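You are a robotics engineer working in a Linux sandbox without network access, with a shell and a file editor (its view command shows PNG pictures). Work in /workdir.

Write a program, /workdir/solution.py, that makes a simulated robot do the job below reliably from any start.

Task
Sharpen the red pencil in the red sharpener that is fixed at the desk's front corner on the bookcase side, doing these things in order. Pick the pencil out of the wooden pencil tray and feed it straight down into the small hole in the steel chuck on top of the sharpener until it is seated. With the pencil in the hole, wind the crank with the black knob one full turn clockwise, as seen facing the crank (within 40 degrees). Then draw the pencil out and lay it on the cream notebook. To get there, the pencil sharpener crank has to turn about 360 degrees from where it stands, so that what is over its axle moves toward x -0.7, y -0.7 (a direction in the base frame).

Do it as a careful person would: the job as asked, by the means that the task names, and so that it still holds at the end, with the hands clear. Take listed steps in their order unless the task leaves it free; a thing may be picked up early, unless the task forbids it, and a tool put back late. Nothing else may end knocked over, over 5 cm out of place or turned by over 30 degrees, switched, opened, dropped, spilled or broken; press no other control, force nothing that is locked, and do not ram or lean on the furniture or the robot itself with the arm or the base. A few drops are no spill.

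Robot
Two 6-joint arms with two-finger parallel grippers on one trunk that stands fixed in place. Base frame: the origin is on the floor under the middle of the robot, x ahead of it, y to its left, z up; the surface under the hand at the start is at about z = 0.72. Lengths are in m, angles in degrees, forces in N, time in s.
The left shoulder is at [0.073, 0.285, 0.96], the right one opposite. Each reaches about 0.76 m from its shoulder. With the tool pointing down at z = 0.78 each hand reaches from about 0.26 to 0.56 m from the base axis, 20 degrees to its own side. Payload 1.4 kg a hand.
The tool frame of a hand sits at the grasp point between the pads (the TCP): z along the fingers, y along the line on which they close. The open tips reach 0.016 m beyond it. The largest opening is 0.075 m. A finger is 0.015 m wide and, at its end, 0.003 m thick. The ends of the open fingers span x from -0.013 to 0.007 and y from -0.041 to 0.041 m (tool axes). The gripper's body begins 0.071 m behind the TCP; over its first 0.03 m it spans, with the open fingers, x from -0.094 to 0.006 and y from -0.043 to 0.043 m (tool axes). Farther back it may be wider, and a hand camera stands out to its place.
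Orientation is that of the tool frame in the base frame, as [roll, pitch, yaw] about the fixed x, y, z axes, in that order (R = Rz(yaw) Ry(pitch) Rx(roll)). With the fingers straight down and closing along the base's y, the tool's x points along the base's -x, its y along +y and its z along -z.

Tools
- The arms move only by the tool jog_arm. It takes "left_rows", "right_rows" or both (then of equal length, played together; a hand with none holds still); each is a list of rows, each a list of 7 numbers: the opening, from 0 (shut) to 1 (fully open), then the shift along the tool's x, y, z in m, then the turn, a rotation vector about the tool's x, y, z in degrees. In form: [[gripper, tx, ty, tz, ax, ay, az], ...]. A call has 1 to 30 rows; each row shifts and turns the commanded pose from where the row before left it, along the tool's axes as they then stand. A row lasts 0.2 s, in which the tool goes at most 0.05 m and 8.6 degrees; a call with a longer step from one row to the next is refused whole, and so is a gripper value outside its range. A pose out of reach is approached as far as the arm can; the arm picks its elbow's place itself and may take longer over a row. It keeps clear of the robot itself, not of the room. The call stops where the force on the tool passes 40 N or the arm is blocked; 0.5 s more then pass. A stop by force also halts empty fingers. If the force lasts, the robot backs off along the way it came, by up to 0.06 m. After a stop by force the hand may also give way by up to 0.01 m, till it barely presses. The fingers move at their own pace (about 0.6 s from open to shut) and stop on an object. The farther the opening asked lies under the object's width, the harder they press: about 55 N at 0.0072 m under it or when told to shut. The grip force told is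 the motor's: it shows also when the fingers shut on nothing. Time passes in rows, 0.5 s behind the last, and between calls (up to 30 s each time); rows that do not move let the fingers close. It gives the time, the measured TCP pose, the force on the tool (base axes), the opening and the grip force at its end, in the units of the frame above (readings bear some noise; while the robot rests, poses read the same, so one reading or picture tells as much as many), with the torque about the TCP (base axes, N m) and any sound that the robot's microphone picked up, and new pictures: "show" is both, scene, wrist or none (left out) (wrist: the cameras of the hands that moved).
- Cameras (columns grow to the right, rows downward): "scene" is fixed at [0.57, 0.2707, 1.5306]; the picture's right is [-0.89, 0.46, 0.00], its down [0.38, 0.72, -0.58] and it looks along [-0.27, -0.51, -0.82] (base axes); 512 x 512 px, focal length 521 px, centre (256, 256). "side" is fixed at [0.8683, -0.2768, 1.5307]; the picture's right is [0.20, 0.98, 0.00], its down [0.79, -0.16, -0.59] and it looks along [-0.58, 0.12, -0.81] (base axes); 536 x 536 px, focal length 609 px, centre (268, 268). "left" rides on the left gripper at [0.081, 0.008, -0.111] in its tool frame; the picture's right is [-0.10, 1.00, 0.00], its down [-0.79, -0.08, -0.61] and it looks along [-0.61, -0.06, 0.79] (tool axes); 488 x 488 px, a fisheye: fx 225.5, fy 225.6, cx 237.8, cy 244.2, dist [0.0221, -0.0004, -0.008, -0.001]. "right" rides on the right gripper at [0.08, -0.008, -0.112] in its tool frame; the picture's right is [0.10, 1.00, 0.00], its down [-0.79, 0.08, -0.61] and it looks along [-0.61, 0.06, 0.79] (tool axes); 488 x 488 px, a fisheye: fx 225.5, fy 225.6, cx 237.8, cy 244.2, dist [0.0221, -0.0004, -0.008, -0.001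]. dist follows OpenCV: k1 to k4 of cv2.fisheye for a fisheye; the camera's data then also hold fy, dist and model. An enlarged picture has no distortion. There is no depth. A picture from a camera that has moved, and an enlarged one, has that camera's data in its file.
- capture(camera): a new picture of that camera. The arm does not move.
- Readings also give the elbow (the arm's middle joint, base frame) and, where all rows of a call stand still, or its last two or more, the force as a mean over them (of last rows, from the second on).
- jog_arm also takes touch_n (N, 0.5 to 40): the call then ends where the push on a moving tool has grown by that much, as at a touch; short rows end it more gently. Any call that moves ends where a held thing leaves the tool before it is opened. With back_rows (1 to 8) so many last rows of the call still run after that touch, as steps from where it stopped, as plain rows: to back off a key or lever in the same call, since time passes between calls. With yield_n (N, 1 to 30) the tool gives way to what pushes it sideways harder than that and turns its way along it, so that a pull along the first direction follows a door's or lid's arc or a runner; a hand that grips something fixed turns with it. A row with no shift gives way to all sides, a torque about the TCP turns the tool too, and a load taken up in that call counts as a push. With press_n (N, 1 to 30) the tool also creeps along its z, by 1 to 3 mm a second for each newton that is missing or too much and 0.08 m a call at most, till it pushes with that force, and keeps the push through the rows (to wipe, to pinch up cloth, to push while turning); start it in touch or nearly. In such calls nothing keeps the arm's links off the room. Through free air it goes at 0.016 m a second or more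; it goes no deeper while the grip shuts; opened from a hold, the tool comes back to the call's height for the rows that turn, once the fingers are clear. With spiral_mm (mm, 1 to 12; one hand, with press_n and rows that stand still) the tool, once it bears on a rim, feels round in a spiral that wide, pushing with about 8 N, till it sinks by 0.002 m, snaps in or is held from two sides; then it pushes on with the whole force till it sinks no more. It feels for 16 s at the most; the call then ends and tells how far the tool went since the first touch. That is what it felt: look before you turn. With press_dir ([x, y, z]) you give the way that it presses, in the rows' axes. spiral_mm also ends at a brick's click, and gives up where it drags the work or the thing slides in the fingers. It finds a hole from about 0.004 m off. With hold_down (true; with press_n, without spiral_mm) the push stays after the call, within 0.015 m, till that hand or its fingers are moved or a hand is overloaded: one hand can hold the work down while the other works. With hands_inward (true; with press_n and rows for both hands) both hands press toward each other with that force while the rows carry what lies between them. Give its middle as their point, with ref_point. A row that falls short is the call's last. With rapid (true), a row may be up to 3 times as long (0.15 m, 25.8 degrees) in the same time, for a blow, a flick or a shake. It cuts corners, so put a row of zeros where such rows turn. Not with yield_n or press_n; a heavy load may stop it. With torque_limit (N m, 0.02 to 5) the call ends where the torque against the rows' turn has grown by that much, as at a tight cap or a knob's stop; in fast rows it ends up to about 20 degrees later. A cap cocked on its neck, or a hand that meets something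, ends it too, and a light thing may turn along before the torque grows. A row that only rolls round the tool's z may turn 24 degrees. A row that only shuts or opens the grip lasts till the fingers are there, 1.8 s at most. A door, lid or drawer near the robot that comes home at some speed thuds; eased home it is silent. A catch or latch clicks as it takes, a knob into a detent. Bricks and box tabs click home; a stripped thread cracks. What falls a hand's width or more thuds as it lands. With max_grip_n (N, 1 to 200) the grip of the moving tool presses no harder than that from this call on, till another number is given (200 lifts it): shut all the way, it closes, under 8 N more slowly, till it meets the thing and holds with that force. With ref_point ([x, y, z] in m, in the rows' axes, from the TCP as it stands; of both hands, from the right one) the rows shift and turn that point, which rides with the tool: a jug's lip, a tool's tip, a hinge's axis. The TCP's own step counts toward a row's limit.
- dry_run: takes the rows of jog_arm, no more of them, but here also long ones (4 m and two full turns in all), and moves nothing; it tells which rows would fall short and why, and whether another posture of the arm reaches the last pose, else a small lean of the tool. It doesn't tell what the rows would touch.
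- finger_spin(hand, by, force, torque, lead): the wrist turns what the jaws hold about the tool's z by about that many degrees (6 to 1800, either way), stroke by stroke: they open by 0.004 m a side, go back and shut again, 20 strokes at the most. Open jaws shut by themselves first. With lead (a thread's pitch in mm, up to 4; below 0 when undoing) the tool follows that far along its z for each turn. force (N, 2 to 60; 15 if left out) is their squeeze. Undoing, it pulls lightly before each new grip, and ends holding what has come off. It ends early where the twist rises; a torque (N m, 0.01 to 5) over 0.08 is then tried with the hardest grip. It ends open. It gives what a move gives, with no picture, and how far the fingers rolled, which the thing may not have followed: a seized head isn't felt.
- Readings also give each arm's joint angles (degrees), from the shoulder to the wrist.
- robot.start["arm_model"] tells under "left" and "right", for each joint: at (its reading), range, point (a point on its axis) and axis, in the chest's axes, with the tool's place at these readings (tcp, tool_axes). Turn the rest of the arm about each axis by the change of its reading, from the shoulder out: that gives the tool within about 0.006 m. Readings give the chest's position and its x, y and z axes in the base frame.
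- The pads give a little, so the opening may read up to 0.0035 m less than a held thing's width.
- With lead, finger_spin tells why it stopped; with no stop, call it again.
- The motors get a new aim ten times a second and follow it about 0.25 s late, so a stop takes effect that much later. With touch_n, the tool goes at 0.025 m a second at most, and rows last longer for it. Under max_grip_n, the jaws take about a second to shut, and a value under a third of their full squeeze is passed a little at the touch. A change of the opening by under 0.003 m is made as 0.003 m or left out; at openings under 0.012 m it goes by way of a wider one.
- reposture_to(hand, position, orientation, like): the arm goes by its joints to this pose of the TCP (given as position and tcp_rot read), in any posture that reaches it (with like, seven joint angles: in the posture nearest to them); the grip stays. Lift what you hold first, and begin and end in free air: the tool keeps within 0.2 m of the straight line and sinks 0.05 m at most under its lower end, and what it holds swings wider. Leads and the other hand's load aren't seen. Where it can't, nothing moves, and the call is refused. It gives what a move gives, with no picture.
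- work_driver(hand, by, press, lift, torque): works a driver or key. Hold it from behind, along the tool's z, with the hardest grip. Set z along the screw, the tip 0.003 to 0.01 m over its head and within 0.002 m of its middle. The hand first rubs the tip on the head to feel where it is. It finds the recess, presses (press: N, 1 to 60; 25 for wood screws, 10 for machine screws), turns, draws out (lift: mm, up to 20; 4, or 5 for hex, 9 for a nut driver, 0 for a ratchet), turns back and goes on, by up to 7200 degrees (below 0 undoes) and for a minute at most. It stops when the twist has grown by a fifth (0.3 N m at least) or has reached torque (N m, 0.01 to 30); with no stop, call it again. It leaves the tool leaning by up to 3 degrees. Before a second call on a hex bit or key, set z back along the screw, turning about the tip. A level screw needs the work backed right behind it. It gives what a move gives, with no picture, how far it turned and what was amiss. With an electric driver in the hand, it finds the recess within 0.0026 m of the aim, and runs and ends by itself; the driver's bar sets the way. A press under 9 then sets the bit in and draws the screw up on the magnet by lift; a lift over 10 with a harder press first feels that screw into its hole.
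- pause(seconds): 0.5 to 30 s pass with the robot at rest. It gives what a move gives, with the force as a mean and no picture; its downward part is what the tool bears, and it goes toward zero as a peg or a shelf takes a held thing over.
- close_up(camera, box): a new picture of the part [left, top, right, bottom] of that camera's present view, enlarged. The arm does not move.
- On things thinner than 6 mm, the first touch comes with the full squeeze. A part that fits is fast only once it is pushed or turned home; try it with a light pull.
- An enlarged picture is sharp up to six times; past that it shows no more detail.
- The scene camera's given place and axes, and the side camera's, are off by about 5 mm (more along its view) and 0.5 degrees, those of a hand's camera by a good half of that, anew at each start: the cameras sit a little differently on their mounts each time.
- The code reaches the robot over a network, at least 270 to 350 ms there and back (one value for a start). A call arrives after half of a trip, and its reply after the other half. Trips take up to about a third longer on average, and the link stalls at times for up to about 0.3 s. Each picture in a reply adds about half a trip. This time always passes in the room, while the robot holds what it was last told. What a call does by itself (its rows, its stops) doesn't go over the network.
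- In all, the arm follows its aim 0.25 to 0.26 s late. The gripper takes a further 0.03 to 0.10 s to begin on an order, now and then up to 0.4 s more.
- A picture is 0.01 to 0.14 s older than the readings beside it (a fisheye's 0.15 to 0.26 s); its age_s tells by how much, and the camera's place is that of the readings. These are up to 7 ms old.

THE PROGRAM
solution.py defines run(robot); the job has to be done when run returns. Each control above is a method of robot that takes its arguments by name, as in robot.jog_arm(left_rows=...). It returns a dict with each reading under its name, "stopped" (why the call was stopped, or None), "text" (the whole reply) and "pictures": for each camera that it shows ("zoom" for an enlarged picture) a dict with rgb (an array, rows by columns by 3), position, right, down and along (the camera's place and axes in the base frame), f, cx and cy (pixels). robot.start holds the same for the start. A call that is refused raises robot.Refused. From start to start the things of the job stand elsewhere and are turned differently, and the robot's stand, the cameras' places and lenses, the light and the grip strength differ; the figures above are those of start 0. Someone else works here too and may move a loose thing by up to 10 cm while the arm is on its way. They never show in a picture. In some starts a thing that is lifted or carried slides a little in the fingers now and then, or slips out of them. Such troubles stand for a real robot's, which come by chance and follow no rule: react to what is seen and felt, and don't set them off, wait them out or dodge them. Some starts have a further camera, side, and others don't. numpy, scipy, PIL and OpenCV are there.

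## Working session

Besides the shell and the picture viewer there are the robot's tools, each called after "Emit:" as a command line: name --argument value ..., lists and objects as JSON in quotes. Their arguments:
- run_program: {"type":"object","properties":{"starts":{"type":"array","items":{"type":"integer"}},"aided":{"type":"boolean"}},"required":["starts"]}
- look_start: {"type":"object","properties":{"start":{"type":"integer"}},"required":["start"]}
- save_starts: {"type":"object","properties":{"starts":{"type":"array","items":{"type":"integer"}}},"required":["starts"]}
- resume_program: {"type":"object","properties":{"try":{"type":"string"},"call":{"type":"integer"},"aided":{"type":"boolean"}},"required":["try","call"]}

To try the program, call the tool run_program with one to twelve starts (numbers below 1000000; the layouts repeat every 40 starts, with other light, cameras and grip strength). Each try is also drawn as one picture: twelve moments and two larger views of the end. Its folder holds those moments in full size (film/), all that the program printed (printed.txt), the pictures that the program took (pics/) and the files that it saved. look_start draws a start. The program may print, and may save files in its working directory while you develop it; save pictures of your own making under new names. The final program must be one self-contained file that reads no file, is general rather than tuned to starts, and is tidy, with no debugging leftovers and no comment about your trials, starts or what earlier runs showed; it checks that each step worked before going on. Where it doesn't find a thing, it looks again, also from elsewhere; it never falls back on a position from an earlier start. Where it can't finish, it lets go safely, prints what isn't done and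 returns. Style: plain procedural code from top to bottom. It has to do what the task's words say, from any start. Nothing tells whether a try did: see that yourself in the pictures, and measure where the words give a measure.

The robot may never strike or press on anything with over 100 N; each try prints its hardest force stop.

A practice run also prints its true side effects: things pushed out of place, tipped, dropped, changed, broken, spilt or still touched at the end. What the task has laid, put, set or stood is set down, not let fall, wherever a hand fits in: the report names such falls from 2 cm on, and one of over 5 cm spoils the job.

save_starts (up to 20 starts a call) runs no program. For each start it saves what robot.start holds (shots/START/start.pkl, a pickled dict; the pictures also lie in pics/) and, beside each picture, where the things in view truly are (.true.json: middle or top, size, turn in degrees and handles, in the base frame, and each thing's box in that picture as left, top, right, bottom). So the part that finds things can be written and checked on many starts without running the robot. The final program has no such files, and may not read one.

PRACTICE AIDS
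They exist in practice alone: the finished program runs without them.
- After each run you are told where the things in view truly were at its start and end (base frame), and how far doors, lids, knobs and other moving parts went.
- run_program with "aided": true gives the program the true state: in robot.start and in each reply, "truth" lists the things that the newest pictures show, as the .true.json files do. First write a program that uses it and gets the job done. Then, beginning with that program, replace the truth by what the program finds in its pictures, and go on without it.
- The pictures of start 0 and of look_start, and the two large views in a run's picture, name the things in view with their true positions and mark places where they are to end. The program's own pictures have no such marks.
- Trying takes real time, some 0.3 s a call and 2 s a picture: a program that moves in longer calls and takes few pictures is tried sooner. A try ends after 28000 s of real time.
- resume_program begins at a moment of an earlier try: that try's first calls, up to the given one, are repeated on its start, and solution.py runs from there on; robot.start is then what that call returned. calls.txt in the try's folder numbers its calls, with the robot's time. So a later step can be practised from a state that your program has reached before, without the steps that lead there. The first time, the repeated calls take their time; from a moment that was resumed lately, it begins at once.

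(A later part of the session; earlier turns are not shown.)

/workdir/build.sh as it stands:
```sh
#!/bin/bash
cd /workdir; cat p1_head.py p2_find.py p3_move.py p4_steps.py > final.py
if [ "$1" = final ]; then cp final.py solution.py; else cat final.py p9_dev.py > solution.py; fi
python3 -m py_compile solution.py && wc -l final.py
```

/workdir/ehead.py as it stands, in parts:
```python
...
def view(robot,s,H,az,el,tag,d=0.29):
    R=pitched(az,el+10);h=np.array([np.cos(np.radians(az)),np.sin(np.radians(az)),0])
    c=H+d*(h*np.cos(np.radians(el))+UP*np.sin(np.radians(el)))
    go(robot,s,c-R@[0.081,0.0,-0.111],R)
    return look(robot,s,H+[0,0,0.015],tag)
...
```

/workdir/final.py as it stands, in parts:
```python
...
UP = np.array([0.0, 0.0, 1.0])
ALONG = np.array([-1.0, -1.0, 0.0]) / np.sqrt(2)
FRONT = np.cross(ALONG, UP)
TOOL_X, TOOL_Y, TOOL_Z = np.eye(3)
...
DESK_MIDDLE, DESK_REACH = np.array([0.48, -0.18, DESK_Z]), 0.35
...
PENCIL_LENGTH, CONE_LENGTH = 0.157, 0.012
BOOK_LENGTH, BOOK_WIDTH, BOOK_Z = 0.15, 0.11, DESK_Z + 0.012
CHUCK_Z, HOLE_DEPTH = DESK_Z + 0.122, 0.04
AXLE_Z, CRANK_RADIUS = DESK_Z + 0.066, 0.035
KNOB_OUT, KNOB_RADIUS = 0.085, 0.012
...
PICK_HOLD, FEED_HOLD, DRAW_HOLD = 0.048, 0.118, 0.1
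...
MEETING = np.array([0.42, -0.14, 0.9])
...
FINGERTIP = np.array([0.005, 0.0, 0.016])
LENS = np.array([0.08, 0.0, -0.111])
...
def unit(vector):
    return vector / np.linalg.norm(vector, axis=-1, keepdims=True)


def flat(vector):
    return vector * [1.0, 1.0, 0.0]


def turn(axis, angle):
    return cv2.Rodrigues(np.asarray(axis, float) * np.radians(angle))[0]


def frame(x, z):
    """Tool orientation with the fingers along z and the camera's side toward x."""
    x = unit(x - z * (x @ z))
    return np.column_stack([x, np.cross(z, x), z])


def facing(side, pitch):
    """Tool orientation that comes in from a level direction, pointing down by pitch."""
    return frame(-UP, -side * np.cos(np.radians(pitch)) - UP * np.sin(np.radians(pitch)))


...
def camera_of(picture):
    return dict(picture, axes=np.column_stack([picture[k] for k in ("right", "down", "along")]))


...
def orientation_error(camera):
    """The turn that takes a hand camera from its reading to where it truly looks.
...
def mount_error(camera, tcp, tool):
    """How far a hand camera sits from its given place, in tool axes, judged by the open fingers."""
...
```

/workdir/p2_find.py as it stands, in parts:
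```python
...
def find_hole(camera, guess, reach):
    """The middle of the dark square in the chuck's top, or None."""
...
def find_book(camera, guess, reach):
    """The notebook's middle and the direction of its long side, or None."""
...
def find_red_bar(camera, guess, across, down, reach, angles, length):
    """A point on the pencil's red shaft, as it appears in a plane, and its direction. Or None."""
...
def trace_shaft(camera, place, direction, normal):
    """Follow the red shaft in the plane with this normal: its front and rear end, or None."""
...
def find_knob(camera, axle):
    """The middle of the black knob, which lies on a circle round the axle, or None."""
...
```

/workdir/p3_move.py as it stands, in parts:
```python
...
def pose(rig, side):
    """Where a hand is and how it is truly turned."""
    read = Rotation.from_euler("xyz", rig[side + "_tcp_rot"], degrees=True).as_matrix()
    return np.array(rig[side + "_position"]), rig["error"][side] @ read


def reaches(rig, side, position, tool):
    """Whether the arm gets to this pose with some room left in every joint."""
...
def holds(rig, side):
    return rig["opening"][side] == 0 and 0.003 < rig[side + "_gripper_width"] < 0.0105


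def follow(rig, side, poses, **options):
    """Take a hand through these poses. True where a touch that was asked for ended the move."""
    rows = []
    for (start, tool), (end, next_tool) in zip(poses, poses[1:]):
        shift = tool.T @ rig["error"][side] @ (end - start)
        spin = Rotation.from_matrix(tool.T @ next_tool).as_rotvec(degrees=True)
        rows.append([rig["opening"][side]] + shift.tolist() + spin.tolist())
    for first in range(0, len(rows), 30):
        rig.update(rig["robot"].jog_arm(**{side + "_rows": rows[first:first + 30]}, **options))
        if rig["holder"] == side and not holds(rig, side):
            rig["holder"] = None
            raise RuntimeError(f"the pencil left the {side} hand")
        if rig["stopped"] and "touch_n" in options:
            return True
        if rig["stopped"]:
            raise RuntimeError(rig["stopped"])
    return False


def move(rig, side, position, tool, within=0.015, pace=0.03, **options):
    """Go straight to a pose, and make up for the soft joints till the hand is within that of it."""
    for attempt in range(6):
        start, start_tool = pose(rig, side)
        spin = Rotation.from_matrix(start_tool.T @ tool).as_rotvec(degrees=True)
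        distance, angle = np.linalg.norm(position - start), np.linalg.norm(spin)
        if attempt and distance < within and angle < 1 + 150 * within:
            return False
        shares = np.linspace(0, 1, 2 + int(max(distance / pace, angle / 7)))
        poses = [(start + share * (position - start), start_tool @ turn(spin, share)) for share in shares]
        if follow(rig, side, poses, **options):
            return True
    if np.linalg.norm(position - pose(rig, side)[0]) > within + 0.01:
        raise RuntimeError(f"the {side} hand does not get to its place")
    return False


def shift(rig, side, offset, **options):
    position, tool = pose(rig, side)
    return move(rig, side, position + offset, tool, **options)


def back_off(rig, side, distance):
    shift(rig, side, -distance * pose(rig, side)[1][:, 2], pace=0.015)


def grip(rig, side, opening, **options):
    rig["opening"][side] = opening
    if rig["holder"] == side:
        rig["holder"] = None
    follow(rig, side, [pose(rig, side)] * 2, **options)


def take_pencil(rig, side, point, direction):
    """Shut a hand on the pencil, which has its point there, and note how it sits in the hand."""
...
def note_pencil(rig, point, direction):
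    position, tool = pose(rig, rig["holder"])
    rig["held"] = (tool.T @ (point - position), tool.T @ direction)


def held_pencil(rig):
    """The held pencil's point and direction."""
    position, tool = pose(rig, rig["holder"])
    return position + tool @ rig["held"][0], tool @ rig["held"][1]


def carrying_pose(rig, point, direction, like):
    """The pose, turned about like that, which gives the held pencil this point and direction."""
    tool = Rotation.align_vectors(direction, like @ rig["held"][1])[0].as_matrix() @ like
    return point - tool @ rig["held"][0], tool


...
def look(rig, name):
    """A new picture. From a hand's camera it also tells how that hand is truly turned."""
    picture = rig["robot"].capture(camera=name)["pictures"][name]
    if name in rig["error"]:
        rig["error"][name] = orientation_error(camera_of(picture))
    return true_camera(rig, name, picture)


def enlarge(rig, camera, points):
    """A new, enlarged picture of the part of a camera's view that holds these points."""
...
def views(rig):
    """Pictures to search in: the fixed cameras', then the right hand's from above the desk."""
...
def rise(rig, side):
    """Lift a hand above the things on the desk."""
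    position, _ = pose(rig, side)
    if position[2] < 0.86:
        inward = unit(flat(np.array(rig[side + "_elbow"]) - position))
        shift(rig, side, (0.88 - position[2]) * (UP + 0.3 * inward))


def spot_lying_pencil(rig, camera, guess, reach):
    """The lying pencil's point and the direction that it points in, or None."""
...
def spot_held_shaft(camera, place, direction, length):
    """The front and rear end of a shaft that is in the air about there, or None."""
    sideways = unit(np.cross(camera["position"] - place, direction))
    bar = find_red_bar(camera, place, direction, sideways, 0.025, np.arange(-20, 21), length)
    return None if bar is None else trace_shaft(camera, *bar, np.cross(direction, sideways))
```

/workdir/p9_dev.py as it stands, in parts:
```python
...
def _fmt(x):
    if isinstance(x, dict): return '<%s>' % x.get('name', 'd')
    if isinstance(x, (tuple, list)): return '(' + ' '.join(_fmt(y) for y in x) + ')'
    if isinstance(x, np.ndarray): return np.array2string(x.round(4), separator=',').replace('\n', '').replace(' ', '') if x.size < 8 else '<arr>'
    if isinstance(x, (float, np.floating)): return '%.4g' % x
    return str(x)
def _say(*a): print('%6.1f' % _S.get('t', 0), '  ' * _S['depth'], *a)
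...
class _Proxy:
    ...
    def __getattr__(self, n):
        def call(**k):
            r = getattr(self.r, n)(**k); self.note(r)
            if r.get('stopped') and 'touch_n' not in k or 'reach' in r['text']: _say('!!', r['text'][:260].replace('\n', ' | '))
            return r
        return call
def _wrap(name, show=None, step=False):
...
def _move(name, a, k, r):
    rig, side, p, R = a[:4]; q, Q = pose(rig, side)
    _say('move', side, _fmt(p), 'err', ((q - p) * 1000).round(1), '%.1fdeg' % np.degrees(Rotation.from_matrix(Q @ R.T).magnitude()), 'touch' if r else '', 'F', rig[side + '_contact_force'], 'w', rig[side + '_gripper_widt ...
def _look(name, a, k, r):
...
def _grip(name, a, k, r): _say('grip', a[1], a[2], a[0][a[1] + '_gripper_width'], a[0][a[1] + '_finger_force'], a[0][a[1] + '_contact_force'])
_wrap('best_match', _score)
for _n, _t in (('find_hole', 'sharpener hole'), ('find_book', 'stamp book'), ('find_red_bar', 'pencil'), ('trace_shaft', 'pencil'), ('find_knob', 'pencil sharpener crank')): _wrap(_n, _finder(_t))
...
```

```bash
cd /workdir && python3 - <<'E'
def sub(fn,a,b):
    s=open(fn).read(); assert s.count(a)==1,(fn,a,s.count(a)); open(fn,'w').write(s.replace(a,b))
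s=open('p3_move.py').read()
i=s.index('def follow(');j=s.index('def back_off(')
s=s[:i]+'''def follow(rig, side, poses, **options):
    """Take a hand through these poses, the first of which is where it stands."""
    rows = []
    for (start, tool), (end, next_tool) in zip(poses, poses[1:]):
        shift = tool.T @ rig["error"][side] @ (end - start)
        spin = Rotation.from_matrix(tool.T @ next_tool).as_rotvec(degrees=True)
        rows.append([rig["opening"][side]] + shift.tolist() + spin.tolist())
    for first in range(0, len(rows), 30):
        rig.update(rig["robot"].jog_arm(**{side + "_rows": rows[first:first + 30]}, **options))
        if rig["holder"] == side and not holds(rig, side):
            rig["holder"] = None
            raise RuntimeError(f"the pencil left the {side} hand")
        if rig["stopped"] and "press_n" not in options:
            raise RuntimeError(rig["stopped"])


def move(rig, side, position, tool, within=0.015, pace=0.03):
    """Go straight to a pose, and make up for the soft joints till the hand is within that of it."""
    for attempt in range(10):
        start, start_tool = pose(rig, side)
        spin = Rotation.from_matrix(start_tool.T @ tool).as_rotvec(degrees=True)
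        distance, angle = np.linalg.norm(position - start), np.linalg.norm(spin)
        if attempt and distance < within and angle < 1 + 150 * within:
            return
        if attempt > 2 and distance > within + 0.012:
            raise RuntimeError(f"the {side} hand does not get to its place")
        shares = np.linspace(0, 1, 2 + int(max(distance / pace, angle / 7)))
        follow(rig, side, [(start + share * (position - start), start_tool @ turn(spin, share))
                           for share in shares])


def shift(rig, side, offset, pace=0.03):
    position, tool = pose(rig, side)
    move(rig, side, position + offset, tool, pace=pace)


def press_down(rig, side, force, seconds, **options):
    """Let a hand creep straight down till it pushes with that force."""
    position, tool = pose(rig, side)
    way = tool.T @ rig["error"][side] @ -UP
    follow(rig, side, [(position, tool)] * (1 + 5 * seconds), press_n=force, press_dir=way.tolist(), **options)


'''+s[j:]
s+='''

def cross_sightings(sightings):
    """A shaft's front end and direction, from two cameras' places and the ends that each saw."""
    normals = [unit(np.cross(*(ends - lens))) for lens, ends in sightings]
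    direction = unit(np.cross(*normals))
    direction *= np.sign(direction @ (sightings[0][1][0] - sightings[0][1][1]))
    offsets = [normal @ lens for normal, (lens, _) in zip(normals, sightings)]
    base = np.linalg.solve(normals + [direction], offsets + [0.0])
    runs = [np.linalg.lstsq(np.column_stack([direction, lens - ends[0]]), lens - base, rcond=None)[0][0]
            for lens, ends in sightings]
    return base + np.mean(runs) * direction, direction
'''
open('p3_move.py','w').write(s)
E
cat > p4_steps.py <<'E'


# ----------------------------------------------------------------- picking and laying down

def above(rig, place, direction):
    """A pose from which the right hand's camera sees all of a thing that lies there."""
    for lean in (0, 10, 20, 30, 40):
        for heading in (direction, ALONG):
            tool = frame(heading, -UP) @ turn(TOOL_Y, -lean)
            position = flat(place) - heading * (0.02 - 0.005 * lean) + UP * 0.89
            if reaches(rig, "right", position, tool):
                return position, tool
    raise RuntimeError("the right hand cannot look from there")


def locate_pencil(rig):
    """Find the lying pencil, and end with the right hand above it."""
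    for camera in views(rig):
        pencil = spot_lying_pencil(rig, camera, DESK_MIDDLE, DESK_REACH)
        for _ in range(3):
            if pencil is None:
                break
            middle = pencil[0] - PENCIL_LENGTH / 2 * pencil[1]
            rise(rig, "right")
            move(rig, "right", *above(rig, middle, pencil[1] * np.sign(pencil[1] @ ALONG)))
            pencil = spot_lying_pencil(rig, look(rig, "right"), middle, 0.13)
            if pencil and np.linalg.norm(pencil[0] - PENCIL_LENGTH / 2 * pencil[1] - middle) < 0.04:
                return pencil
    raise RuntimeError("the pencil is not to be seen")


def picking_tilt(rig, spot, direction):
    """How the right hand leans and rolls from straight down to reach a spot of the pencil."""
    for roll, lean in itertools.product((0, 10, -10, 20, -20), (20, 25, 30, 35, 40, 10, 0)):
        tilt = turn(TOOL_X, roll) @ turn(TOOL_Y, -lean)
        tool = frame(direction, -UP) @ tilt
        if all(reaches(rig, "right", spot + UP * height - tool @ FINGERTIP, tool) for height in (-0.01, 0.04)):
            return tilt
    return None


def pick_up(rig):
    """Pick the lying pencil up with the right fingertips; the wrong way round if need be."""
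    grip(rig, "right", 1.0)
    point, direction = locate_pencil(rig)
    for sense in (1, -1):
        spot = point - PICK_HOLD * direction
        tilt = picking_tilt(rig, spot, direction)
        if tilt is not None:
            break
        point, direction = point - (PENCIL_LENGTH + CONE_LENGTH * sense) * direction, -direction
    else:
        raise RuntimeError("the pencil is out of reach")
    rig["opening"]["right"] = 0.23
    for height, within in ((0.045, 0.005), (0.018, 0.0015), (0.016, 0.001), (0.016, 0.001)):
        tool = frame(direction, -UP) @ tilt
        move(rig, "right", spot + UP * height - tool @ FINGERTIP, tool, within)
        camera = enlarge(rig, look(rig, "right"), [spot + 0.06 * direction, spot - 0.03 * direction])
        bar = find_red_bar(camera, spot + 0.01 * direction, direction, np.cross(UP, direction),
                           0.015, np.arange(-8, 9), 0.05)
        ends = bar and trace_shaft(camera, *bar, UP)
        if ends is None or np.linalg.norm(ends[0] + CONE_LENGTH * direction - point) > 0.025:
            raise RuntimeError("the pencil is no longer where it was")
        direction = unit(ends[0] - ends[1])
        point = ends[0] + CONE_LENGTH * direction
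        spot = point - PICK_HOLD * direction
        position, tool = pose(rig, "right")
        if height < 0.02 and abs((position + tool @ FINGERTIP - spot) @ np.cross(UP, direction)) < 0.0015:
            break
    press_down(rig, "right", 3, 3)
    position, tool = pose(rig, "right")
    tips = position + tool @ FINGERTIP
    to_point = (point - tips) @ direction - (PENCIL_LENGTH + CONE_LENGTH) * (sense < 0)
    take_pencil(rig, "right", tips + 0.003 * UP + to_point * direction, sense * direction)
    shift(rig, "right", 0.04 * UP, pace=0.01)
    rise(rig, "right")


def put_down(rig, middle, directions):
    """Set the held pencil down with its middle there, in the first direction that the arm allows."""
    side, sense = rig["holder"], np.sign(rig["held"][1][0])
    for roll, direction in itertools.product((0, 10, -10, 20, -20, 30, -30, 45, -45), directions):
        like = frame(sense * direction, -UP) @ turn(TOOL_X, roll)
        position, tool = carrying_pose(rig, middle + PENCIL_LENGTH / 2 * direction, direction, like)
        body = position + np.outer(np.linspace(-0.07, 0.09, 5), tool[:, 0]) - 0.09 * tool[:, 2]
        if (np.linalg.norm(flat(body - rig["hole"]), axis=1).min() > 0.09
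                and all(reaches(rig, side, position + UP * height, tool) for height in (0.0, 0.05))):
            break
    else:
        raise RuntimeError("the place for the pencil is out of reach")
    move(rig, side, flat(position) + UP * max(pose(rig, side)[0][2] - 0.03, position[2] + 0.05), tool)
    move(rig, side, position + 0.025 * UP, tool, 0.004)
    press_down(rig, side, 2, 4)
    if pose(rig, side)[0][2] > position[2] + 0.02:
        raise RuntimeError("the pencil does not get down")
    grip(rig, side, 0.3)
    shift(rig, side, 0.04 * UP, pace=0.01)
    rise(rig, side)


def put_aside(rig):
    """Set the held pencil down beside the sharpener, pointing away from it as far as can be."""
    middle = flat(rig["hole"]) + 0.2 * ALONG - 0.03 * FRONT + UP * (BOOK_Z + 0.004)
    put_down(rig, middle, [turn(UP, angle) @ ALONG for angle in sorted(range(-180, 180, 30), key=abs)])


# ------------------------------------------------------------------------------- feeding

def hand_over(rig):
    """Pass the pencil from the right hand to the left, which takes it near its rear end."""
    like = frame(ALONG, -UP)
    move(rig, "right", *carrying_pose(rig, MEETING + PICK_HOLD * ALONG, ALONG, like), 0.005)
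    look(rig, "right")
    point, direction = held_pencil(rig)
    inward = facing(FRONT, 25)[:, 2]
    rig["opening"]["left"] = 0.7
    for distance, within in ((0.08, 0.01), (0.03, 0.004), (0.0, 0.002)):
        tool = frame(direction, unit(inward - direction * (direction @ inward))) @ turn(TOOL_Y, 30)
        move(rig, "left", point - FEED_HOLD * direction - distance * tool[:, 2], tool, within)
        if distance:
            ends = spot_held_shaft(look(rig, "left"), point - 0.1 * direction, direction, 0.07)
            if ends is None:
                raise RuntimeError("the left hand does not see the pencil")
            direction = unit(ends[0] - ends[1])
            point = ends[1] + PENCIL_LENGTH * direction
    take_pencil(rig, "left", point, direction)
    grip(rig, "right", 0.4)
    back_off(rig, "right", 0.07)


def watch_chuck(rig):
    """Bring the right hand's camera to look down on the chuck, and find the hole in its view."""
    side = turn(UP, 15) @ ALONG
    tool = facing(side, 48)
    rig["opening"]["right"] = 1.0
    rise(rig, "right")
    move(rig, "right", rig["hole"] + 0.23 * side + 0.18 * UP - tool @ LENS, tool)
    camera = look(rig, "right")
    hole = find_hole(enlarge(rig, camera, [rig["hole"] + 0.04 * UP, rig["hole"] - 0.04 * UP]), rig["hole"], 0.03)
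    if hole is None:
        raise RuntimeError("the right hand does not see the hole")
    rig["hole"] = hole
    return camera


def aim_pencil(rig, cameras, holes):
    """Measure the pencil in the left hand against the hole. Returns how far off its point is.

    Each hand's camera sees the pencil beside the hole, so its own place hardly matters.
    """
    point, direction = held_pencil(rig)
    offset, sightings = point - holes["left"], []
    for name, camera in cameras.items():
        guess = holes[name] + offset
        camera = enlarge(rig, camera, [holes[name] - 0.02 * UP, guess - 0.07 * direction])
        ends = spot_held_shaft(camera, guess - 0.045 * direction, direction, 0.05)
        hole = find_hole(camera, holes[name], 0.015)
        if ends is None or hole is None:
            raise RuntimeError(f"the {name} hand does not see the pencil and the hole")
        holes[name] = hole
        sightings.append((camera["position"] - hole, ends - hole))
    shoulder, direction = cross_sightings(sightings)
    offset = shoulder + CONE_LENGTH * direction
    note_pencil(rig, holes["left"] + offset, direction)
    return np.linalg.norm(flat(offset))


def seated(rig):
    return held_pencil(rig)[0][2] < CHUCK_Z - HOLE_DEPTH + 0.008


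def insert(rig):
    """Feed the pencil in the left hand straight down into the hole, and let go of it."""
    like = facing(FRONT, 30)
    move(rig, "left", *carrying_pose(rig, rig["hole"] + 0.05 * UP, -UP, like))
    cameras = {"right": watch_chuck(rig)}
    holes = {"right": rig["hole"], "left": rig["hole"]}
    for height, within in ((0.03, 0.004), (0.018, 0.0015), (0.014, 0.001), (0.012, 0.0007), (0.012, 0.0007)):
        move(rig, "left", *carrying_pose(rig, holes["left"] + height * UP, -UP, like), within)
        cameras["left"] = look(rig, "left")
        if aim_pencil(rig, cameras, holes) < 0.001 and height < 0.02:
            break
    rig["hole by left"] = holes["left"]
    for height in (0.008, 0.004, 0.001, -0.003, -0.007):
        position, tool = carrying_pose(rig, holes["left"] + height * UP, -UP, like)
        move(rig, "left", position, tool, 0.0015 if height > 0.002 else 0.015)
    press_down(rig, "left", 5, 4)
    if not seated(rig):
        press_down(rig, "left", 8, 4, spiral_mm=4)
    if not seated(rig):
        raise RuntimeError("the pencil does not seat")
    grip(rig, "left", 0.5)
    shift(rig, "left", 0.09 * FRONT, pace=0.015)


def pencil_stands(rig):
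    """Whether the pencil stands seated in the chuck."""
    camera = watch_chuck(rig)
    camera = enlarge(rig, camera, [rig["hole"], rig["hole"] + PENCIL_LENGTH * UP])
    ends = spot_held_shaft(camera, rig["hole"] + 0.05 * UP, -UP, 0.07)
    return ends is not None and -0.035 < ends[1][2] - (CHUCK_Z - HOLE_DEPTH + PENCIL_LENGTH) < 0.015


def feed_pencil(rig):
    if rig["hole"] is None:
        rig["hole"] = next((hole for hole in map(find_sharpener, views(rig)) if hole is not None), None)
        if rig["hole"] is None:
            raise RuntimeError("the sharpener is not to be seen")
    if rig["holder"] is None and "hole by left" in rig and pencil_stands(rig):
        return
    if rig["holder"] is None:
        pick_up(rig)
    if rig["held"][1] @ TOOL_X < 0:
        put_aside(rig)
        pick_up(rig)
    if rig["holder"] == "right":
        hand_over(rig)
    insert(rig)
    if not pencil_stands(rig):
        raise RuntimeError("the pencil does not stand in the chuck")


# ------------------------------------------------------------------------------ cranking

def spoke(angle):
    """From the axle to the knob, at an angle that grows clockwise as seen facing the crank."""
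    return CRANK_RADIUS * turn(FRONT, -angle) @ ALONG


def spot_knob(rig, axle):
    """Look at the crank from the front. Returns the crank's angle and where the knob is."""
    rig["opening"]["left"] = 1.0
    move(rig, "left", axle + 0.065 * FRONT + 0.07 * UP, facing(FRONT, 30))
    camera = enlarge(rig, look(rig, "left"), [axle + 1.5 * spoke(angle) for angle in range(0, 360, 90)])
    knob = find_knob(camera, axle)
    if knob is None:
        raise RuntimeError("the knob is not to be seen")
    return np.degrees(np.arctan2((axle - knob) @ UP, (knob - axle) @ ALONG)), knob


def stroke(rig, knob, angle, sweep):
    """Take the knob and carry it round by up to half a turn, the hand rolling with it."""
    for pitch in (25, 30, 35, 40):
        poses = [(knob - spoke(angle) + spoke(angle + done), facing(FRONT, pitch) @ turn(TOOL_Z, done - sweep / 2))
                 for done in np.linspace(0, sweep, 31)]
        if all(reaches(rig, "left", *step) for step in poses[::10]):
            break
    position, tool = poses[0]
    rig["opening"]["left"] = 0.65
    move(rig, "left", position - 0.06 * tool[:, 2], tool, 0.006)
    move(rig, "left", position, tool, 0.002, pace=0.012)
    grip(rig, "left", 0, max_grip_n=10)
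    if abs(rig["left_gripper_width"] - 2 * KNOB_RADIUS) < 0.006:
        follow(rig, "left", poses)
    grip(rig, "left", 0.8, max_grip_n=200)
    back_off(rig, "left", 0.06)


def wind_crank(rig):
    axle = flat(rig["hole by left"]) + UP * AXLE_Z + KNOB_OUT * FRONT
    for _ in range(6):
        angle, knob = spot_knob(rig, axle)
        rig["turned"] += (angle - rig.get("angle", angle) + 90) % 360 - 90
        rig["angle"] = angle
        if rig["turned"] > 345:
            return
        stroke(rig, knob, angle, min(365 - rig["turned"], 188))
    raise RuntimeError("the crank does not come round")


# ---------------------------------------------------------------- drawing out and laying

def draw_out(rig):
    """Take the standing pencil with the right hand and lift it clear of the chuck."""
    spot, sightings = rig["hole"] + (DRAW_HOLD - HOLE_DEPTH) * UP, []
    for pitch in (0, 5, 10, 15, 20):
        tool = facing(ALONG, pitch)
        if reaches(rig, "right", spot - tool @ [0, 0, 0.06], tool):
            break
    rig["opening"]["right"] = 0.6
    for aside in (0.05, 0.0):
        move(rig, "right", spot - tool @ [0, 0, 0.06] - aside * FRONT, tool, 0.005)
        camera = enlarge(rig, look(rig, "right"), [spot - 0.08 * UP, spot + 0.05 * UP])
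        ends = spot_held_shaft(camera, spot - 0.02 * UP, -UP, 0.06)
        if ends is None:
            raise RuntimeError("the right hand does not see the pencil")
        sightings.append((camera["position"], ends))
    foot, direction = cross_sightings(sightings)
    spot = foot - (DRAW_HOLD - HOLE_DEPTH) * direction
    move(rig, "right", spot - tool @ [0, 0, 0.005], tool, 0.002, pace=0.012)
    take_pencil(rig, "right", spot + DRAW_HOLD * direction, direction)
    position, tool = pose(rig, "right")
    for height in (0.02, 0.04, 0.07):
        move(rig, "right", position + height * UP, tool, pace=0.005)


def locate_book(rig):
    """Find the notebook, and end with the right hand above it. Returns that hand's picture."""
    searches = (find_book(camera, DESK_MIDDLE, DESK_REACH) for camera in views(rig))
    for book in itertools.chain([rig["book"]], searches):
        for _ in range(3):
            if book is None:
                break
            guess = book[0]
            move(rig, "right", *above(rig, guess, ALONG))
            camera = look(rig, "right")
            book = rig["book"] = find_book(camera, guess, 0.12)
            if book and np.linalg.norm(book[0] - guess) < 0.04:
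                return camera
    raise RuntimeError("the notebook is not to be seen")


def lay_pencil(rig):
    if rig["holder"] is None:
        if pencil_stands(rig):
            draw_out(rig)
        else:
            pick_up(rig)
    locate_book(rig)
    middle, long_side = rig["book"]
    directions = [sign * turn(UP, angle) @ long_side for angle in (30, -30, 15, -15, 0, 45, -45) for sign in (1, -1)]
    put_down(rig, middle + 0.004 * UP, [d for d in directions if d @ ALONG * rig["held"][1][0] > -0.1])
    rig["opening"]["right"] = 1.0
    camera = locate_book(rig)
    middle, long_side = rig["book"]
    pencil = spot_lying_pencil(rig, camera, middle, 0.1)
    if pencil is None:
        raise RuntimeError("the pencil is not to be seen on the notebook")
    offset = pencil[0] - PENCIL_LENGTH / 2 * pencil[1] - middle
    if abs(offset @ long_side) > 0.035 or abs(offset @ np.cross(UP, long_side)) > 0.03:
        raise RuntimeError("the pencil lies off the notebook's middle")


# ------------------------------------------------------------------------------- the job

def set_up(robot):
    """All that the steps share: the newest readings, the hands' errors and what has been seen."""
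    pictures = robot.start["pictures"]
    rig = dict(robot.start, robot=robot, holder=None, hole=None, turned=0.0, error={}, mount={}, opening={})
    rig["fixed"] = [name for name in ("scene", "side") if name in pictures]
    rig["book"] = find_book(camera_of(pictures["scene"]), DESK_MIDDLE, DESK_REACH)
    for side in ("left", "right"):
        rig["error"][side], rig["opening"][side] = np.eye(3), 1.0
        camera = camera_of(pictures[side])
        rig["mount"][side] = mount_error(camera, *pose(rig, side))
        rig["error"][side] = orientation_error(camera)
    return rig


def get_clear(rig):
    """Take both hands away from what they were doing, an empty one first."""
    for side in sorted(("left", "right"), key=lambda side: side == rig["holder"]):
        if rig["holder"] == side:
            shift(rig, side, np.clip(0.92 - held_pencil(rig)[0][2], 0, 0.07) * UP, pace=0.01)
        elif rig[side + "_position"][2] < 0.97:
            grip(rig, side, min(1.0, rig[side + "_gripper_width"] / 0.075 + 0.23), max_grip_n=200)
            back_off(rig, side, 0.04)


def attempt(rig, name, step):
    """Whether a step runs to its end."""
    try:
        step(rig)
        return True
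    except (RuntimeError, rig["robot"].Refused) as trouble:
        print(f"Trouble with {name}: {trouble}.")
        return False


def run(robot):
    rig = set_up(robot)
    tasks = [("feeding the pencil into the sharpener", feed_pencil),
             ("winding the crank", wind_crank),
             ("laying the pencil on the notebook", lay_pencil)]
    for number, (name, task) in enumerate(tasks):
        for _ in range(5):
            if attempt(rig, name, task):
                break
            attempt(rig, "getting clear", get_clear)
        else:
            if rig["holder"]:
                attempt(rig, "putting the pencil aside", put_aside)
            print("Not done: " + ", ".join(name for name, _ in tasks[number:]) + ".")
            return
    print("Done: the pencil is sharpened and lies on the notebook.")
E
python3 - <<'E'
def sub(fn,a,b):
    s=open(fn).read(); assert s.count(a)==1,(fn,a,s.count(a)); open(fn,'w').write(s.replace(a,b))
sub('/workdir/p9_dev.py',"if r.get('stopped') and 'touch_n' not in k or 'reach' in r['text']: _say('!!', r['text'][:260].replace('\\n', ' | '))",
"""extra = [l for l in r['text'].split('\\n') if not l.startswith(('time', 'left_', 'right_', 'chest')) and l.strip()]
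            if n == 'jog_arm':
                _S['n'] = _S.get('n', 0) + 1
                if extra or r.get('stopped'): _say('!!', r.get('stopped'), ' | '.join(extra)[:400])""")
sub('/workdir/p9_dev.py',"'touch' if r else '', 'F'","'n', _S.pop('n', 0), 'F'")
sub('/workdir/p9_dev.py',"_wrap('best_match', _score)","""def _press(name, a, k, r):
    rig, side = a[:2]; p, R = pose(rig, side); _S.pop('n', 0)
    _say('press', side, _fmt(a[2:]), k, 'tcp', _fmt(p), 'tip', _fmt(p + R @ FINGERTIP), 'F', rig[side + '_contact_force'], 'held', _fmt(held_pencil(rig)) if rig['holder'] else '')
_wrap('press_down', _press); _wrap('cross_sightings', _plain)
_wrap('best_match', _score)""")
E
./build.sh
```

```text
903 final.py
```

Emit:
run_program --starts '[0,1,2]' --aided true

```text
start 0: the program ran to its end; ended at 205 s after 150 calls; force stops 5, the hardest at 44 N; side effects: none; picture: runs/009_start0/film.png
truly, at the start (base frame, m): pencil middle [0.56, -0.388, 0.728], turned -135.0 degrees; sharpener hole top [0.516, -0.035, 0.802], turned -135.0 degrees; pencil sharpener crank middle [0.449, -0.004, 0.786], turned to 0.0 degrees (shut 0.0, open 360.0); stamp book middle [0.452, -0.241, 0.726], turned 78.0 degrees; music box lid middle [0.228, -0.539, 0.796], turned to -0.0 degrees (shut 0.0, open 100.0); music box crank middle [0.166, -0.498, 0.758], turned to 0.1 degrees (shut 0.0, open 360.0); alarm clock hour button middle [0.119, -0.623, 0.782], slid to -0.0 (shut 0.0, open 0.002); music box middle [0.23, -0.541, 0.755], turned -135.0 degrees; alarm clock minute button middle [0.091, -0.64, 0.782], slid to -0.0 (shut 0.0, open 0.002); alarm switch middle [0.058, -0.662, 0.787], slid to 0.0 (shut 0.0, open 0.016); alarm clock middle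 [0.081, -0.647, 0.75], turned -147.0 degrees; snake plant middle [0.219, -0.757, 0.97], turned 45.0 degrees; coin purse middle [0.272, -0.371, 0.733]; shavings drawer middle [0.504, -0.024, 0.74], slid to 0.0 (shut 0.0, open 0.051); desk calendar middle [0.474, -0.573, 0.785], turned -135.0 degrees; receipt drawer middle [0.125, -0.567, 0.626], slid to 0.0 (shut 0.0, open 0.296)
truly, at the end (base frame, m): pencil middle [0.515, -0.038, 0.881], turned 29.0 degrees; sharpener hole top [0.516, -0.035, 0.802], turned -135.0 degrees; pencil sharpener crank middle [0.451, -0.002, 0.775], turned to 24.8 degrees (shut 0.0, open 360.0); stamp book middle [0.452, -0.241, 0.726], turned 78.0 degrees; shavings drawer middle [0.504, -0.024, 0.74], slid to 0.0 (shut 0.0, open 0.051); letter drawer middle [0.437, -0.253, 0.624], slid to 0.0 (shut 0.0, open 0.296); guide book middle [0.725, -0.287, 0.815], turned -135.0 degrees; guide book middle [0.746, -0.265, 0.815], turned -135.0 degrees; guide book middle [0.767, -0.244, 0.815], turned -135.0 degrees; pencil middle [0.548, -0.377, 0.728], turned -134.0 degrees; pencil tray middle [0.562, -0.391, 0.726], turned 46.0 degrees; pencil middle [0.576, -0.404, 0.728], turned -134.0 degrees; coin purse middle [0.272, -0.371, 0.733]
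truly, parts that move: pencil sharpener crank turns from 0 (shut) to 360 (open) degrees: 0 at the start, -30 to 24.8 on the way, 24.8 at the end; music box lid turns from 0 (shut) to 100 (open) degrees: -0 at the start, -0 to -0 on the way, -0 at the end; music box crank turns from 0 (shut) to 360 (open) degrees: 0.1 at the start, 0.1 to 0.1 on the way, 0.1 at the end; alarm clock hour button slides from 0 (shut) to 2 (open) mm: -0 at the start, -0 to -0 on the way, -0 at the end; alarm clock minute button slides from 0 (shut) to 2 (open) mm: -0 at the start, -0 to -0 on the way, -0 at the end; alarm switch slides from 0 (shut) to 16 (open) mm: 0 at the start, 0 to 0 on the way, 0 at the end; shavings drawer slides from 0 (shut) to 51 (open) mm: 0 at the start, 0 to 0 on the way, 0 at the end; receipt drawer slides from 0 (shut) to 296 (open) mm: 0 at the start, 0 to 0 on the way, 0 at the end
one.
 187.6  > get_clear
 188.9    !! None left joints allow a turn about the tool's z of: [210.0, -30.0] | stops so far: 4, the hardest at 44 N
 188.9    grip left 0.8806666666666667 0.0657 0.0 [-2.8, 1.5, 0.0]
 190.3    !! None left joints allow a turn about the tool's z of: [210.0, -30.0] | stops so far: 4, the hardest at 44 N
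 190.3    move left [0.4004,0.0089,0.802] err [ 3.4 -1.6 -1.9] 0.7deg n 5 F [0.6, -0.4, -6.6] w 0.0657 q [ 28  49 140 -77  70  87]
 190.3  > wind_crank
 194.2    !! None left joints allow a turn about the tool's z of: [110.0, -130.0] | stops so far: 4, the hardest at 44 N
 194.2    move left [0.4161,0.0459,0.856] err [ 0.6 -0.3  3.3] 1.0deg n 1 F [3.4, -1.2, 0.1] w 0.0746 q [ 31  18 142 -45  76  -8]
 194.2    look left E [2.2 4.  2.3]
 194.2    find_knob left [0.4367,-0.0255,0.784] score 1.00 | centre=[0.451, -0.002, 0.775] now=24.8 handles=[[0.436, 0.0, 0.771]]
 194.2    spot_knob (3.18 [0.4367,-0.0255,0.784])
 194.2    > stroke
 199.0      !! None left joints allow a turn about the tool's z of: [200.0, -30.0] | stops so far: 4, the hardest at 44 N
 199.0      move left [0.3982,0.013,0.8094] err [ 0.6 -0.1  5.1] 1.0deg n 1 F [2.1, 1.1, 2.4] w 0.0488 q [ 28  44 143 -76  73  85]
 201.0      !! None left joints allow a turn about the tool's z of: [210.0, -30.0] | stops so far: 4, the hardest at 44 N
 202.4      !! stopped in row 1 (left hand): the force on the tool passed its limit at 40 N (the readings are from after the stop); the commanded pose is now the measured one left joints allow a turn about the tool's z of: [210.0, -30.0] | stops so far: 5, the hardest at 44 N | stopped in row 1 (left hand): the force on the tool passed its limit at 40 N (the readings are from after the stop); the commanded pose is now the measured one
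Trouble with winding the crank: stopped in row 1 (left hand): the force on the tool passed its limit at 40 N (the readings are from after the stop); the commanded pose is now the measured one.
 202.4  > get_clear
 203.7    !! None left joints allow a turn about the tool's z of: [210.0, -30.0] | stops so far: 5, the hardest at 44 N
 203.7    grip left 0.8806666666666667 0.0657 0.1 [-1.5, 3.0, 1.1]
 205.2    !! None left joints allow a turn about the tool's z of: [210.0, -30.0] | stops so far: 5, the hardest at 44 N
 205.2    move left [0.4013,0.0094,0.8026] err [ 2.8 -3.1 -3.4] 0.9deg n 4 F [0.8, -2.4, -3.6] w 0.0657 q [ 28  50 140 -78  71  87]
Not done: winding the crank, laying the pencil on the notebook.

start 1: the program ran to its end; ended at 162 s after 111 calls; force stops 0; side effects: none; picture: runs/009_start1/film.png
truly, at the start (base frame, m): pencil middle [0.536, -0.305, 0.728], turned -135.0 degrees; sharpener hole top [0.481, 0.0, 0.802], turned -135.0 degrees; pencil sharpener crank middle [0.414, 0.031, 0.786], turned to 0.0 degrees (shut 0.0, open 360.0); stamp book middle [0.457, -0.192, 0.726], turned 143.0 degrees; coin purse middle [0.237, -0.336, 0.733]; shavings drawer middle [0.469, 0.012, 0.74], slid to 0.0 (shut 0.0, open 0.051); music box lid middle [0.192, -0.504, 0.796], turned to -0.0 degrees (shut 0.0, open 100.0); desk calendar middle [0.45, -0.49, 0.785], turned -135.0 degrees; music box crank middle [0.13, -0.463, 0.758], turned to 0.1 degrees (shut 0.0, open 360.0); pencil middle [0.522, -0.291, 0.728], turned -135.0 degrees; pencil tray middle [0.535, -0.306, 0.726], turned 45.0 degrees; music box middle [0.194, -0.506, 0.755], turned -135.0 degrees; pencil middle [0.55, -0.319, 0.728], turned -135.0 degrees;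 letter drawer middle [0.401, -0.218, 0.624], slid to 0.0 (shut 0.0, open 0.296); guide book middle [0.689, -0.251, 0.815], turned -135.0 degrees; alarm clock hour button middle [0.084, -0.587, 0.782], slid to -0.0 (shut 0.0, open 0.002)
truly, at the end (base frame, m): pencil middle [0.461, -0.194, 0.736], turned 153.0 degrees; sharpener hole top [0.481, 0.0, 0.802], turned -135.0 degrees; pencil sharpener crank middle [0.449, 0.067, 0.785], turned to 178.0 degrees (shut 0.0, open 360.0); stamp book middle [0.455, -0.192, 0.726], turned 144.0 degrees; shavings drawer middle [0.469, 0.012, 0.74], slid to 0.0 (shut 0.0, open 0.051); pencil middle [0.522, -0.291, 0.728], turned -135.0 degrees; pencil tray middle [0.535, -0.306, 0.726], turned 45.0 degrees; pencil middle [0.551, -0.319, 0.728], turned -135.0 degrees; guide book middle [0.689, -0.251, 0.815], turned -135.0 degrees; guide book middle [0.711, -0.23, 0.815], turned -135.0 degrees; letter drawer middle [0.401, -0.218, 0.624], slid to 0.0 (shut 0.0, open 0.296); guide book middle [0.732, -0.209, 0.815], turned -135.0 degrees; coin purse middle [0.237, -0.336, 0.733]; desk calendar middle [0.45, -0.49, 0.785], turned -135.0 degrees; music box lid middle [0.192, -0.504, 0.796], turned to -0.0 degrees (shut 0.0, open 100.0)
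truly, parts that move: pencil sharpener crank turns from 0 (shut) to 360 (open) degrees: 0 at the start, 0 to 178 on the way, 178 at the end; shavings drawer slides from 0 (shut) to 51 (open) mm: 0 at the start, 0 to 0 on the way, 0 at the end; music box lid turns from 0 (shut) to 100 (open) degrees: -0 at the start, -0 to -0 on the way, -0 at the end; music box crank turns from 0 (shut) to 360 (open) degrees: 0.1 at the start, 0.1 to 0.1 on the way, 0.1 at the end; letter drawer slides from 0 (shut) to 296 (open) mm: 0 at the start, 0 to 0 on the way, 0 at the end; alarm clock hour button slides from 0 (shut) to 2 (open) mm: -0 at the start, -0 to -0 on the way, -0 at the end
[0.4701,-0.1628,0.89] err [0.4 5.  9.4] 1.5deg n 1 F [-12.9, -4.1, -3.5] w 0.006 q [ 20  50  51  79  87 -25]
 143.5    look right E [-0.6 -1.4  2.7]
 143.5    find_book right ([0.4572,-0.1939,0.732] [0.6561,0.7547,0.]) score 0.88 | centre=[0.457, -0.192, 0.726] yaw=143.0 tilt=0 foot_top_z=[0.72, 0.732]
 143.5  > put_down
 145.7    !! None right joints allow a turn about the tool's z of: [10.0, -80.0]
 145.7    move right [0.4676,-0.1736,0.8694] err [ 2.3 -2.   1.2] 0.8deg n 1 F [6.9, 2.9, 1.7] w 0.006 q [ 22  60  43  87  96 -36]
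 147.5    !! None right joints allow a turn about the tool's z of: [160.0, -80.0]
 147.5    move right [0.4676,-0.1736,0.7644] err [-0.9 -1.6 -0.4] 0.4deg n 1 F [5.2, 1.9, -0.5] w 0.006 q [ 23  65  57  68  96 -37]
 152.4    !! None right joints allow a turn about the tool's z of: [160.0, -80.0]
 152.4    press right (2 4) {} tcp [0.4688,-0.1741,0.7486] tip [0.4653,-0.1812,0.7338] F [-3.3, -0.9, 5.1] held ([0.4246,-0.2652,0.7451] [-0.433,-0.9014,-0.0008])
 153.8    !! None right joints allow a turn about the tool's z of: [160.0, -80.0]
 153.8    grip right 0.3 0.022 0.1 [-2.6, -1.4, 4.5]
 155.7    !! None right joints allow a turn about the tool's z of: [160.0, -80.0]
 157.1    !! None right joints allow a turn about the tool's z of: [160.0, -80.0]
 157.1    move right [0.4705,-0.1753,0.7886] err [1.7 0.7 2.1] 0.4deg n 3 F [7.3, 2.4, -1.9] w 0.022 q [ 23  63  55  71  96 -37]
 158.8    !! None right joints allow a turn about the tool's z of: [160.0, -80.0]
 158.8    move right [0.4457,-0.1786,0.88] err [ 3.  -0.9  0.7] 0.4deg n 1 F [9.2, 3.8, -0.5] w 0.022 q [ 24  50  58  80  96 -37]
 158.8  > locate_book
 160.5    !! None right joints allow a turn about the tool's z of: [140.0, -90.0]
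 160.5    move right [0.4713,-0.1797,0.89] err [-5.8  1.  -2.6] 1.6deg n 1 F [-3.5, -1.0, -3.0] w 0.075 q [ 19  50  55  78  89 -24]
 160.5    look right E [-0.8 -1.5  2.8]
 160.5    find_book right ([0.459,-0.1915,0.732] [0.6018,0.7986,0.]) score 0.91 | centre=[0.455, -0.192, 0.726] yaw=144.0 tilt=0 foot_top_z=[0.72, 0.732]
 160.5  find_red_bar right ([0.4648,-0.1911,0.7275] [-0.454,-0.891,0.]) score 0.97 | centre=[0.461, -0.194, 0.736] yaw=153.0 tilt=90 foot_top_z=[0.73, 0.741]
 160.5  trace_shaft right [[0.4332,-0.2533,0.7275],[0.5008,-0.1193,0.7275]] score 0.97 | centre=[0.461, -0.194, 0.736] yaw=153.0 tilt=90 foot_top_z=[0.73, 0.741]
 160.5  cone_contrast 0.2122
 160.5  cone_contrast 0.008315
Done: the pencil is sharpened and lies on the notebook.

start 2: the program ran to its end; ended at 656 s after 385 calls; force stops 0; side effects: none; picture: runs/009_start2/film.png
truly, at the start (base frame, m): pencil middle [0.584, -0.258, 0.728], turned -135.0 degrees; sharpener hole top [0.516, 0.035, 0.802], turned -135.0 degrees; pencil sharpener crank middle [0.449, 0.067, 0.786], turned to 0.0 degrees (shut 0.0, open 360.0); stamp book middle [0.433, -0.206, 0.726], turned 166.0 degrees; music box lid middle [0.228, -0.468, 0.796], turned to -0.0 degrees (shut 0.0, open 100.0); alarm clock hour button middle [0.119, -0.552, 0.782], slid to -0.0 (shut 0.0, open 0.002); music box crank middle [0.166, -0.427, 0.758], turned to 0.1 degrees (shut 0.0, open 360.0); music box middle [0.23, -0.47, 0.755], turned -135.0 degrees; alarm clock minute button middle [0.091, -0.57, 0.782], slid to -0.0 (shut 0.0, open 0.002); snake plant middle [0.219, -0.686, 0.97], turned 45.0 degrees; alarm switch middle [0.058, -0.592, 0.787], slid to 0.0 (shut 0.0, open 0.016);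 alarm clock middle [0.081, -0.576, 0.75], turned -147.0 degrees; coin purse middle [0.272, -0.301, 0.733]; shavings drawer middle [0.504, 0.047, 0.74], slid to 0.0 (shut 0.0, open 0.051); desk calendar middle [0.498, -0.443, 0.785], turned -135.0 degrees; receipt drawer middle [0.125, -0.496, 0.626], slid to 0.0 (shut 0.0, open 0.296)
truly, at the end (base frame, m): pencil middle [0.514, 0.037, 0.88], turned 47.0 degrees; sharpener hole top [0.516, 0.035, 0.802], turned -135.0 degrees; pencil sharpener crank middle [0.452, 0.07, 0.772], turned to 34.9 degrees (shut 0.0, open 360.0); stamp book middle [0.433, -0.206, 0.726], turned 166.0 degrees; shavings drawer middle [0.504, 0.047, 0.74], slid to 0.0 (shut 0.0, open 0.051); pencil middle [0.57, -0.244, 0.728], turned -135.0 degrees; guide book middle [0.725, -0.216, 0.815], turned -135.0 degrees; letter drawer middle [0.437, -0.182, 0.624], slid to 0.0 (shut 0.0, open 0.296); guide book middle [0.746, -0.195, 0.815], turned -135.0 degrees; pencil tray middle [0.583, -0.259, 0.726], turned 45.0 degrees; guide book middle [0.767, -0.173, 0.815], turned -135.0 degrees; pencil middle [0.598, -0.272, 0.728], turned -135.0 degrees; coin purse middle [0.272, -0.301, 0.733]
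truly, parts that move: pencil sharpener crank turns from 0 (shut) to 360 (open) degrees: 0 at the start, 0 to 38.8 on the way, 34.9 at the end; music box lid turns from 0 (shut) to 100 (open) degrees: -0 at the start, -0 to -0 on the way, -0 at the end; alarm clock hour button slides from 0 (shut) to 2 (open) mm: -0 at the start, -0 to -0 on the way, -0 at the end; music box crank turns from 0 (shut) to 360 (open) degrees: 0.1 at the start, 0.1 to 0.1 on the way, 0.1 at the end; alarm clock minute button slides from 0 (shut) to 2 (open) mm: -0 at the start, -0 to -0 on the way, -0 at the end; alarm switch slides from 0 (shut) to 16 (open) mm: 0 at the start, 0 to 0 on the way, 0 at the end; shavings drawer slides from 0 (shut) to 51 (open) mm: 0 at the start, 0 to 0 on the way, 0 at the end; receipt drawer slides from 0 (shut) to 296 (open) mm: 0 at the start, 0 to 0 on the way, 0 at the end
0.9] 0.2deg n 2 F [-2.8, 0.6, -0.3] w 0.049 q [ 19  52 136 -74  66  82]
 629.0      !! None left joints allow a turn about the tool's z of: [200.0, -30.0]
 629.0      grip left 0 0.0369 7.9 [-1.6, 2.9, 0.6]
 630.3      !! None left joints allow a turn about the tool's z of: [200.0, -30.0]
 630.3      grip left 0.8 0.0598 0.1 [-0.6, 0.8, 1.3]
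 632.2      !! None left joints allow a turn about the tool's z of: [180.0, -30.0]
 632.2      move left [0.3985,0.0954,0.8005] err [ 1.5  0.1 -8.4] 2.2deg n 3 F [0.9, -1.1, -3.8] w 0.0598 q [ 14  45 149 -76  62  80]
 636.0    !! None left joints allow a turn about the tool's z of: [100.0, -130.0]
 636.0    move left [0.4166,0.1264,0.856] err [-1.8  0.5  1.2] 0.9deg n 1 F [0.7, -0.7, -4.2] w 0.0747 q [ 18  11 149 -40  66 -15]
 636.0    look left E [0.4 2.5 0.7]
 636.0    find_knob left [0.4399,0.0578,0.773] score 0.97 | centre=[0.451, 0.069, 0.773] now=29.8 handles=[[0.437, 0.072, 0.769]]
 636.0    spot_knob (22.11 [0.4399,0.0578,0.773])
 636.0    > stroke
 640.9      !! None left joints allow a turn about the tool's z of: [180.0, -30.0]
 640.9      move left [0.4015,0.0963,0.7984] err [0.9 0.1 5.3] 1.0deg n 1 F [-0.2, 1.5, 4.6] w 0.0488 q [ 14  44 149 -77  61  78]
 643.0      !! None left joints allow a turn about the tool's z of: [200.0, -30.0]
 644.2      !! None left joints allow a turn about the tool's z of: [200.0, -30.0]
 644.2      move left [0.4399,0.0578,0.773] err [-1.1 -0.4 -0.4] 0.4deg n 2 F [-0.1, 1.7, 5.4] w 0.0488 q [ 19  53 136 -74  66  82]
 650.2      !! None left joints allow a turn about the tool's z of: [200.0, -30.0]
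 650.2      grip left 0 0.0339 9.7 [-3.5, 2.0, 3.4]
 651.5      !! None left joints allow a turn about the tool's z of: [200.0, -30.0]
 651.5      grip left 0.8 0.0599 0.0 [-2.0, 1.5, 1.6]
 653.3      !! None left joints allow a turn about the tool's z of: [180.0, -30.0]
 653.3      move left [0.3996,0.0956,0.797] err [ 0.4  0.3 -8. ] 2.0deg n 3 F [1.2, -1.5, -4.7] w 0.0599 q [ 14  46 149 -77  62  80]
Trouble with winding the crank: the crank does not come round.
 653.3  > get_clear
 654.6    !! None left joints allow a turn about the tool's z of: [180.0, -30.0]
 654.6    grip left 1.0 0.0749 0.1 [1.8, 0.2, -0.3]
 656.1    !! None left joints allow a turn about the tool's z of: [170.0, -30.0]
 656.1    move left [0.374,0.1206,0.8075] err [ 2.3 -0.6 -0.6] 0.3deg n 2 F [0.0, -1.3, -2.2] w 0.0749 q [ 10  40 156 -78  59  78]
Not done: winding the crank, laying the pencil on the notebook.
```

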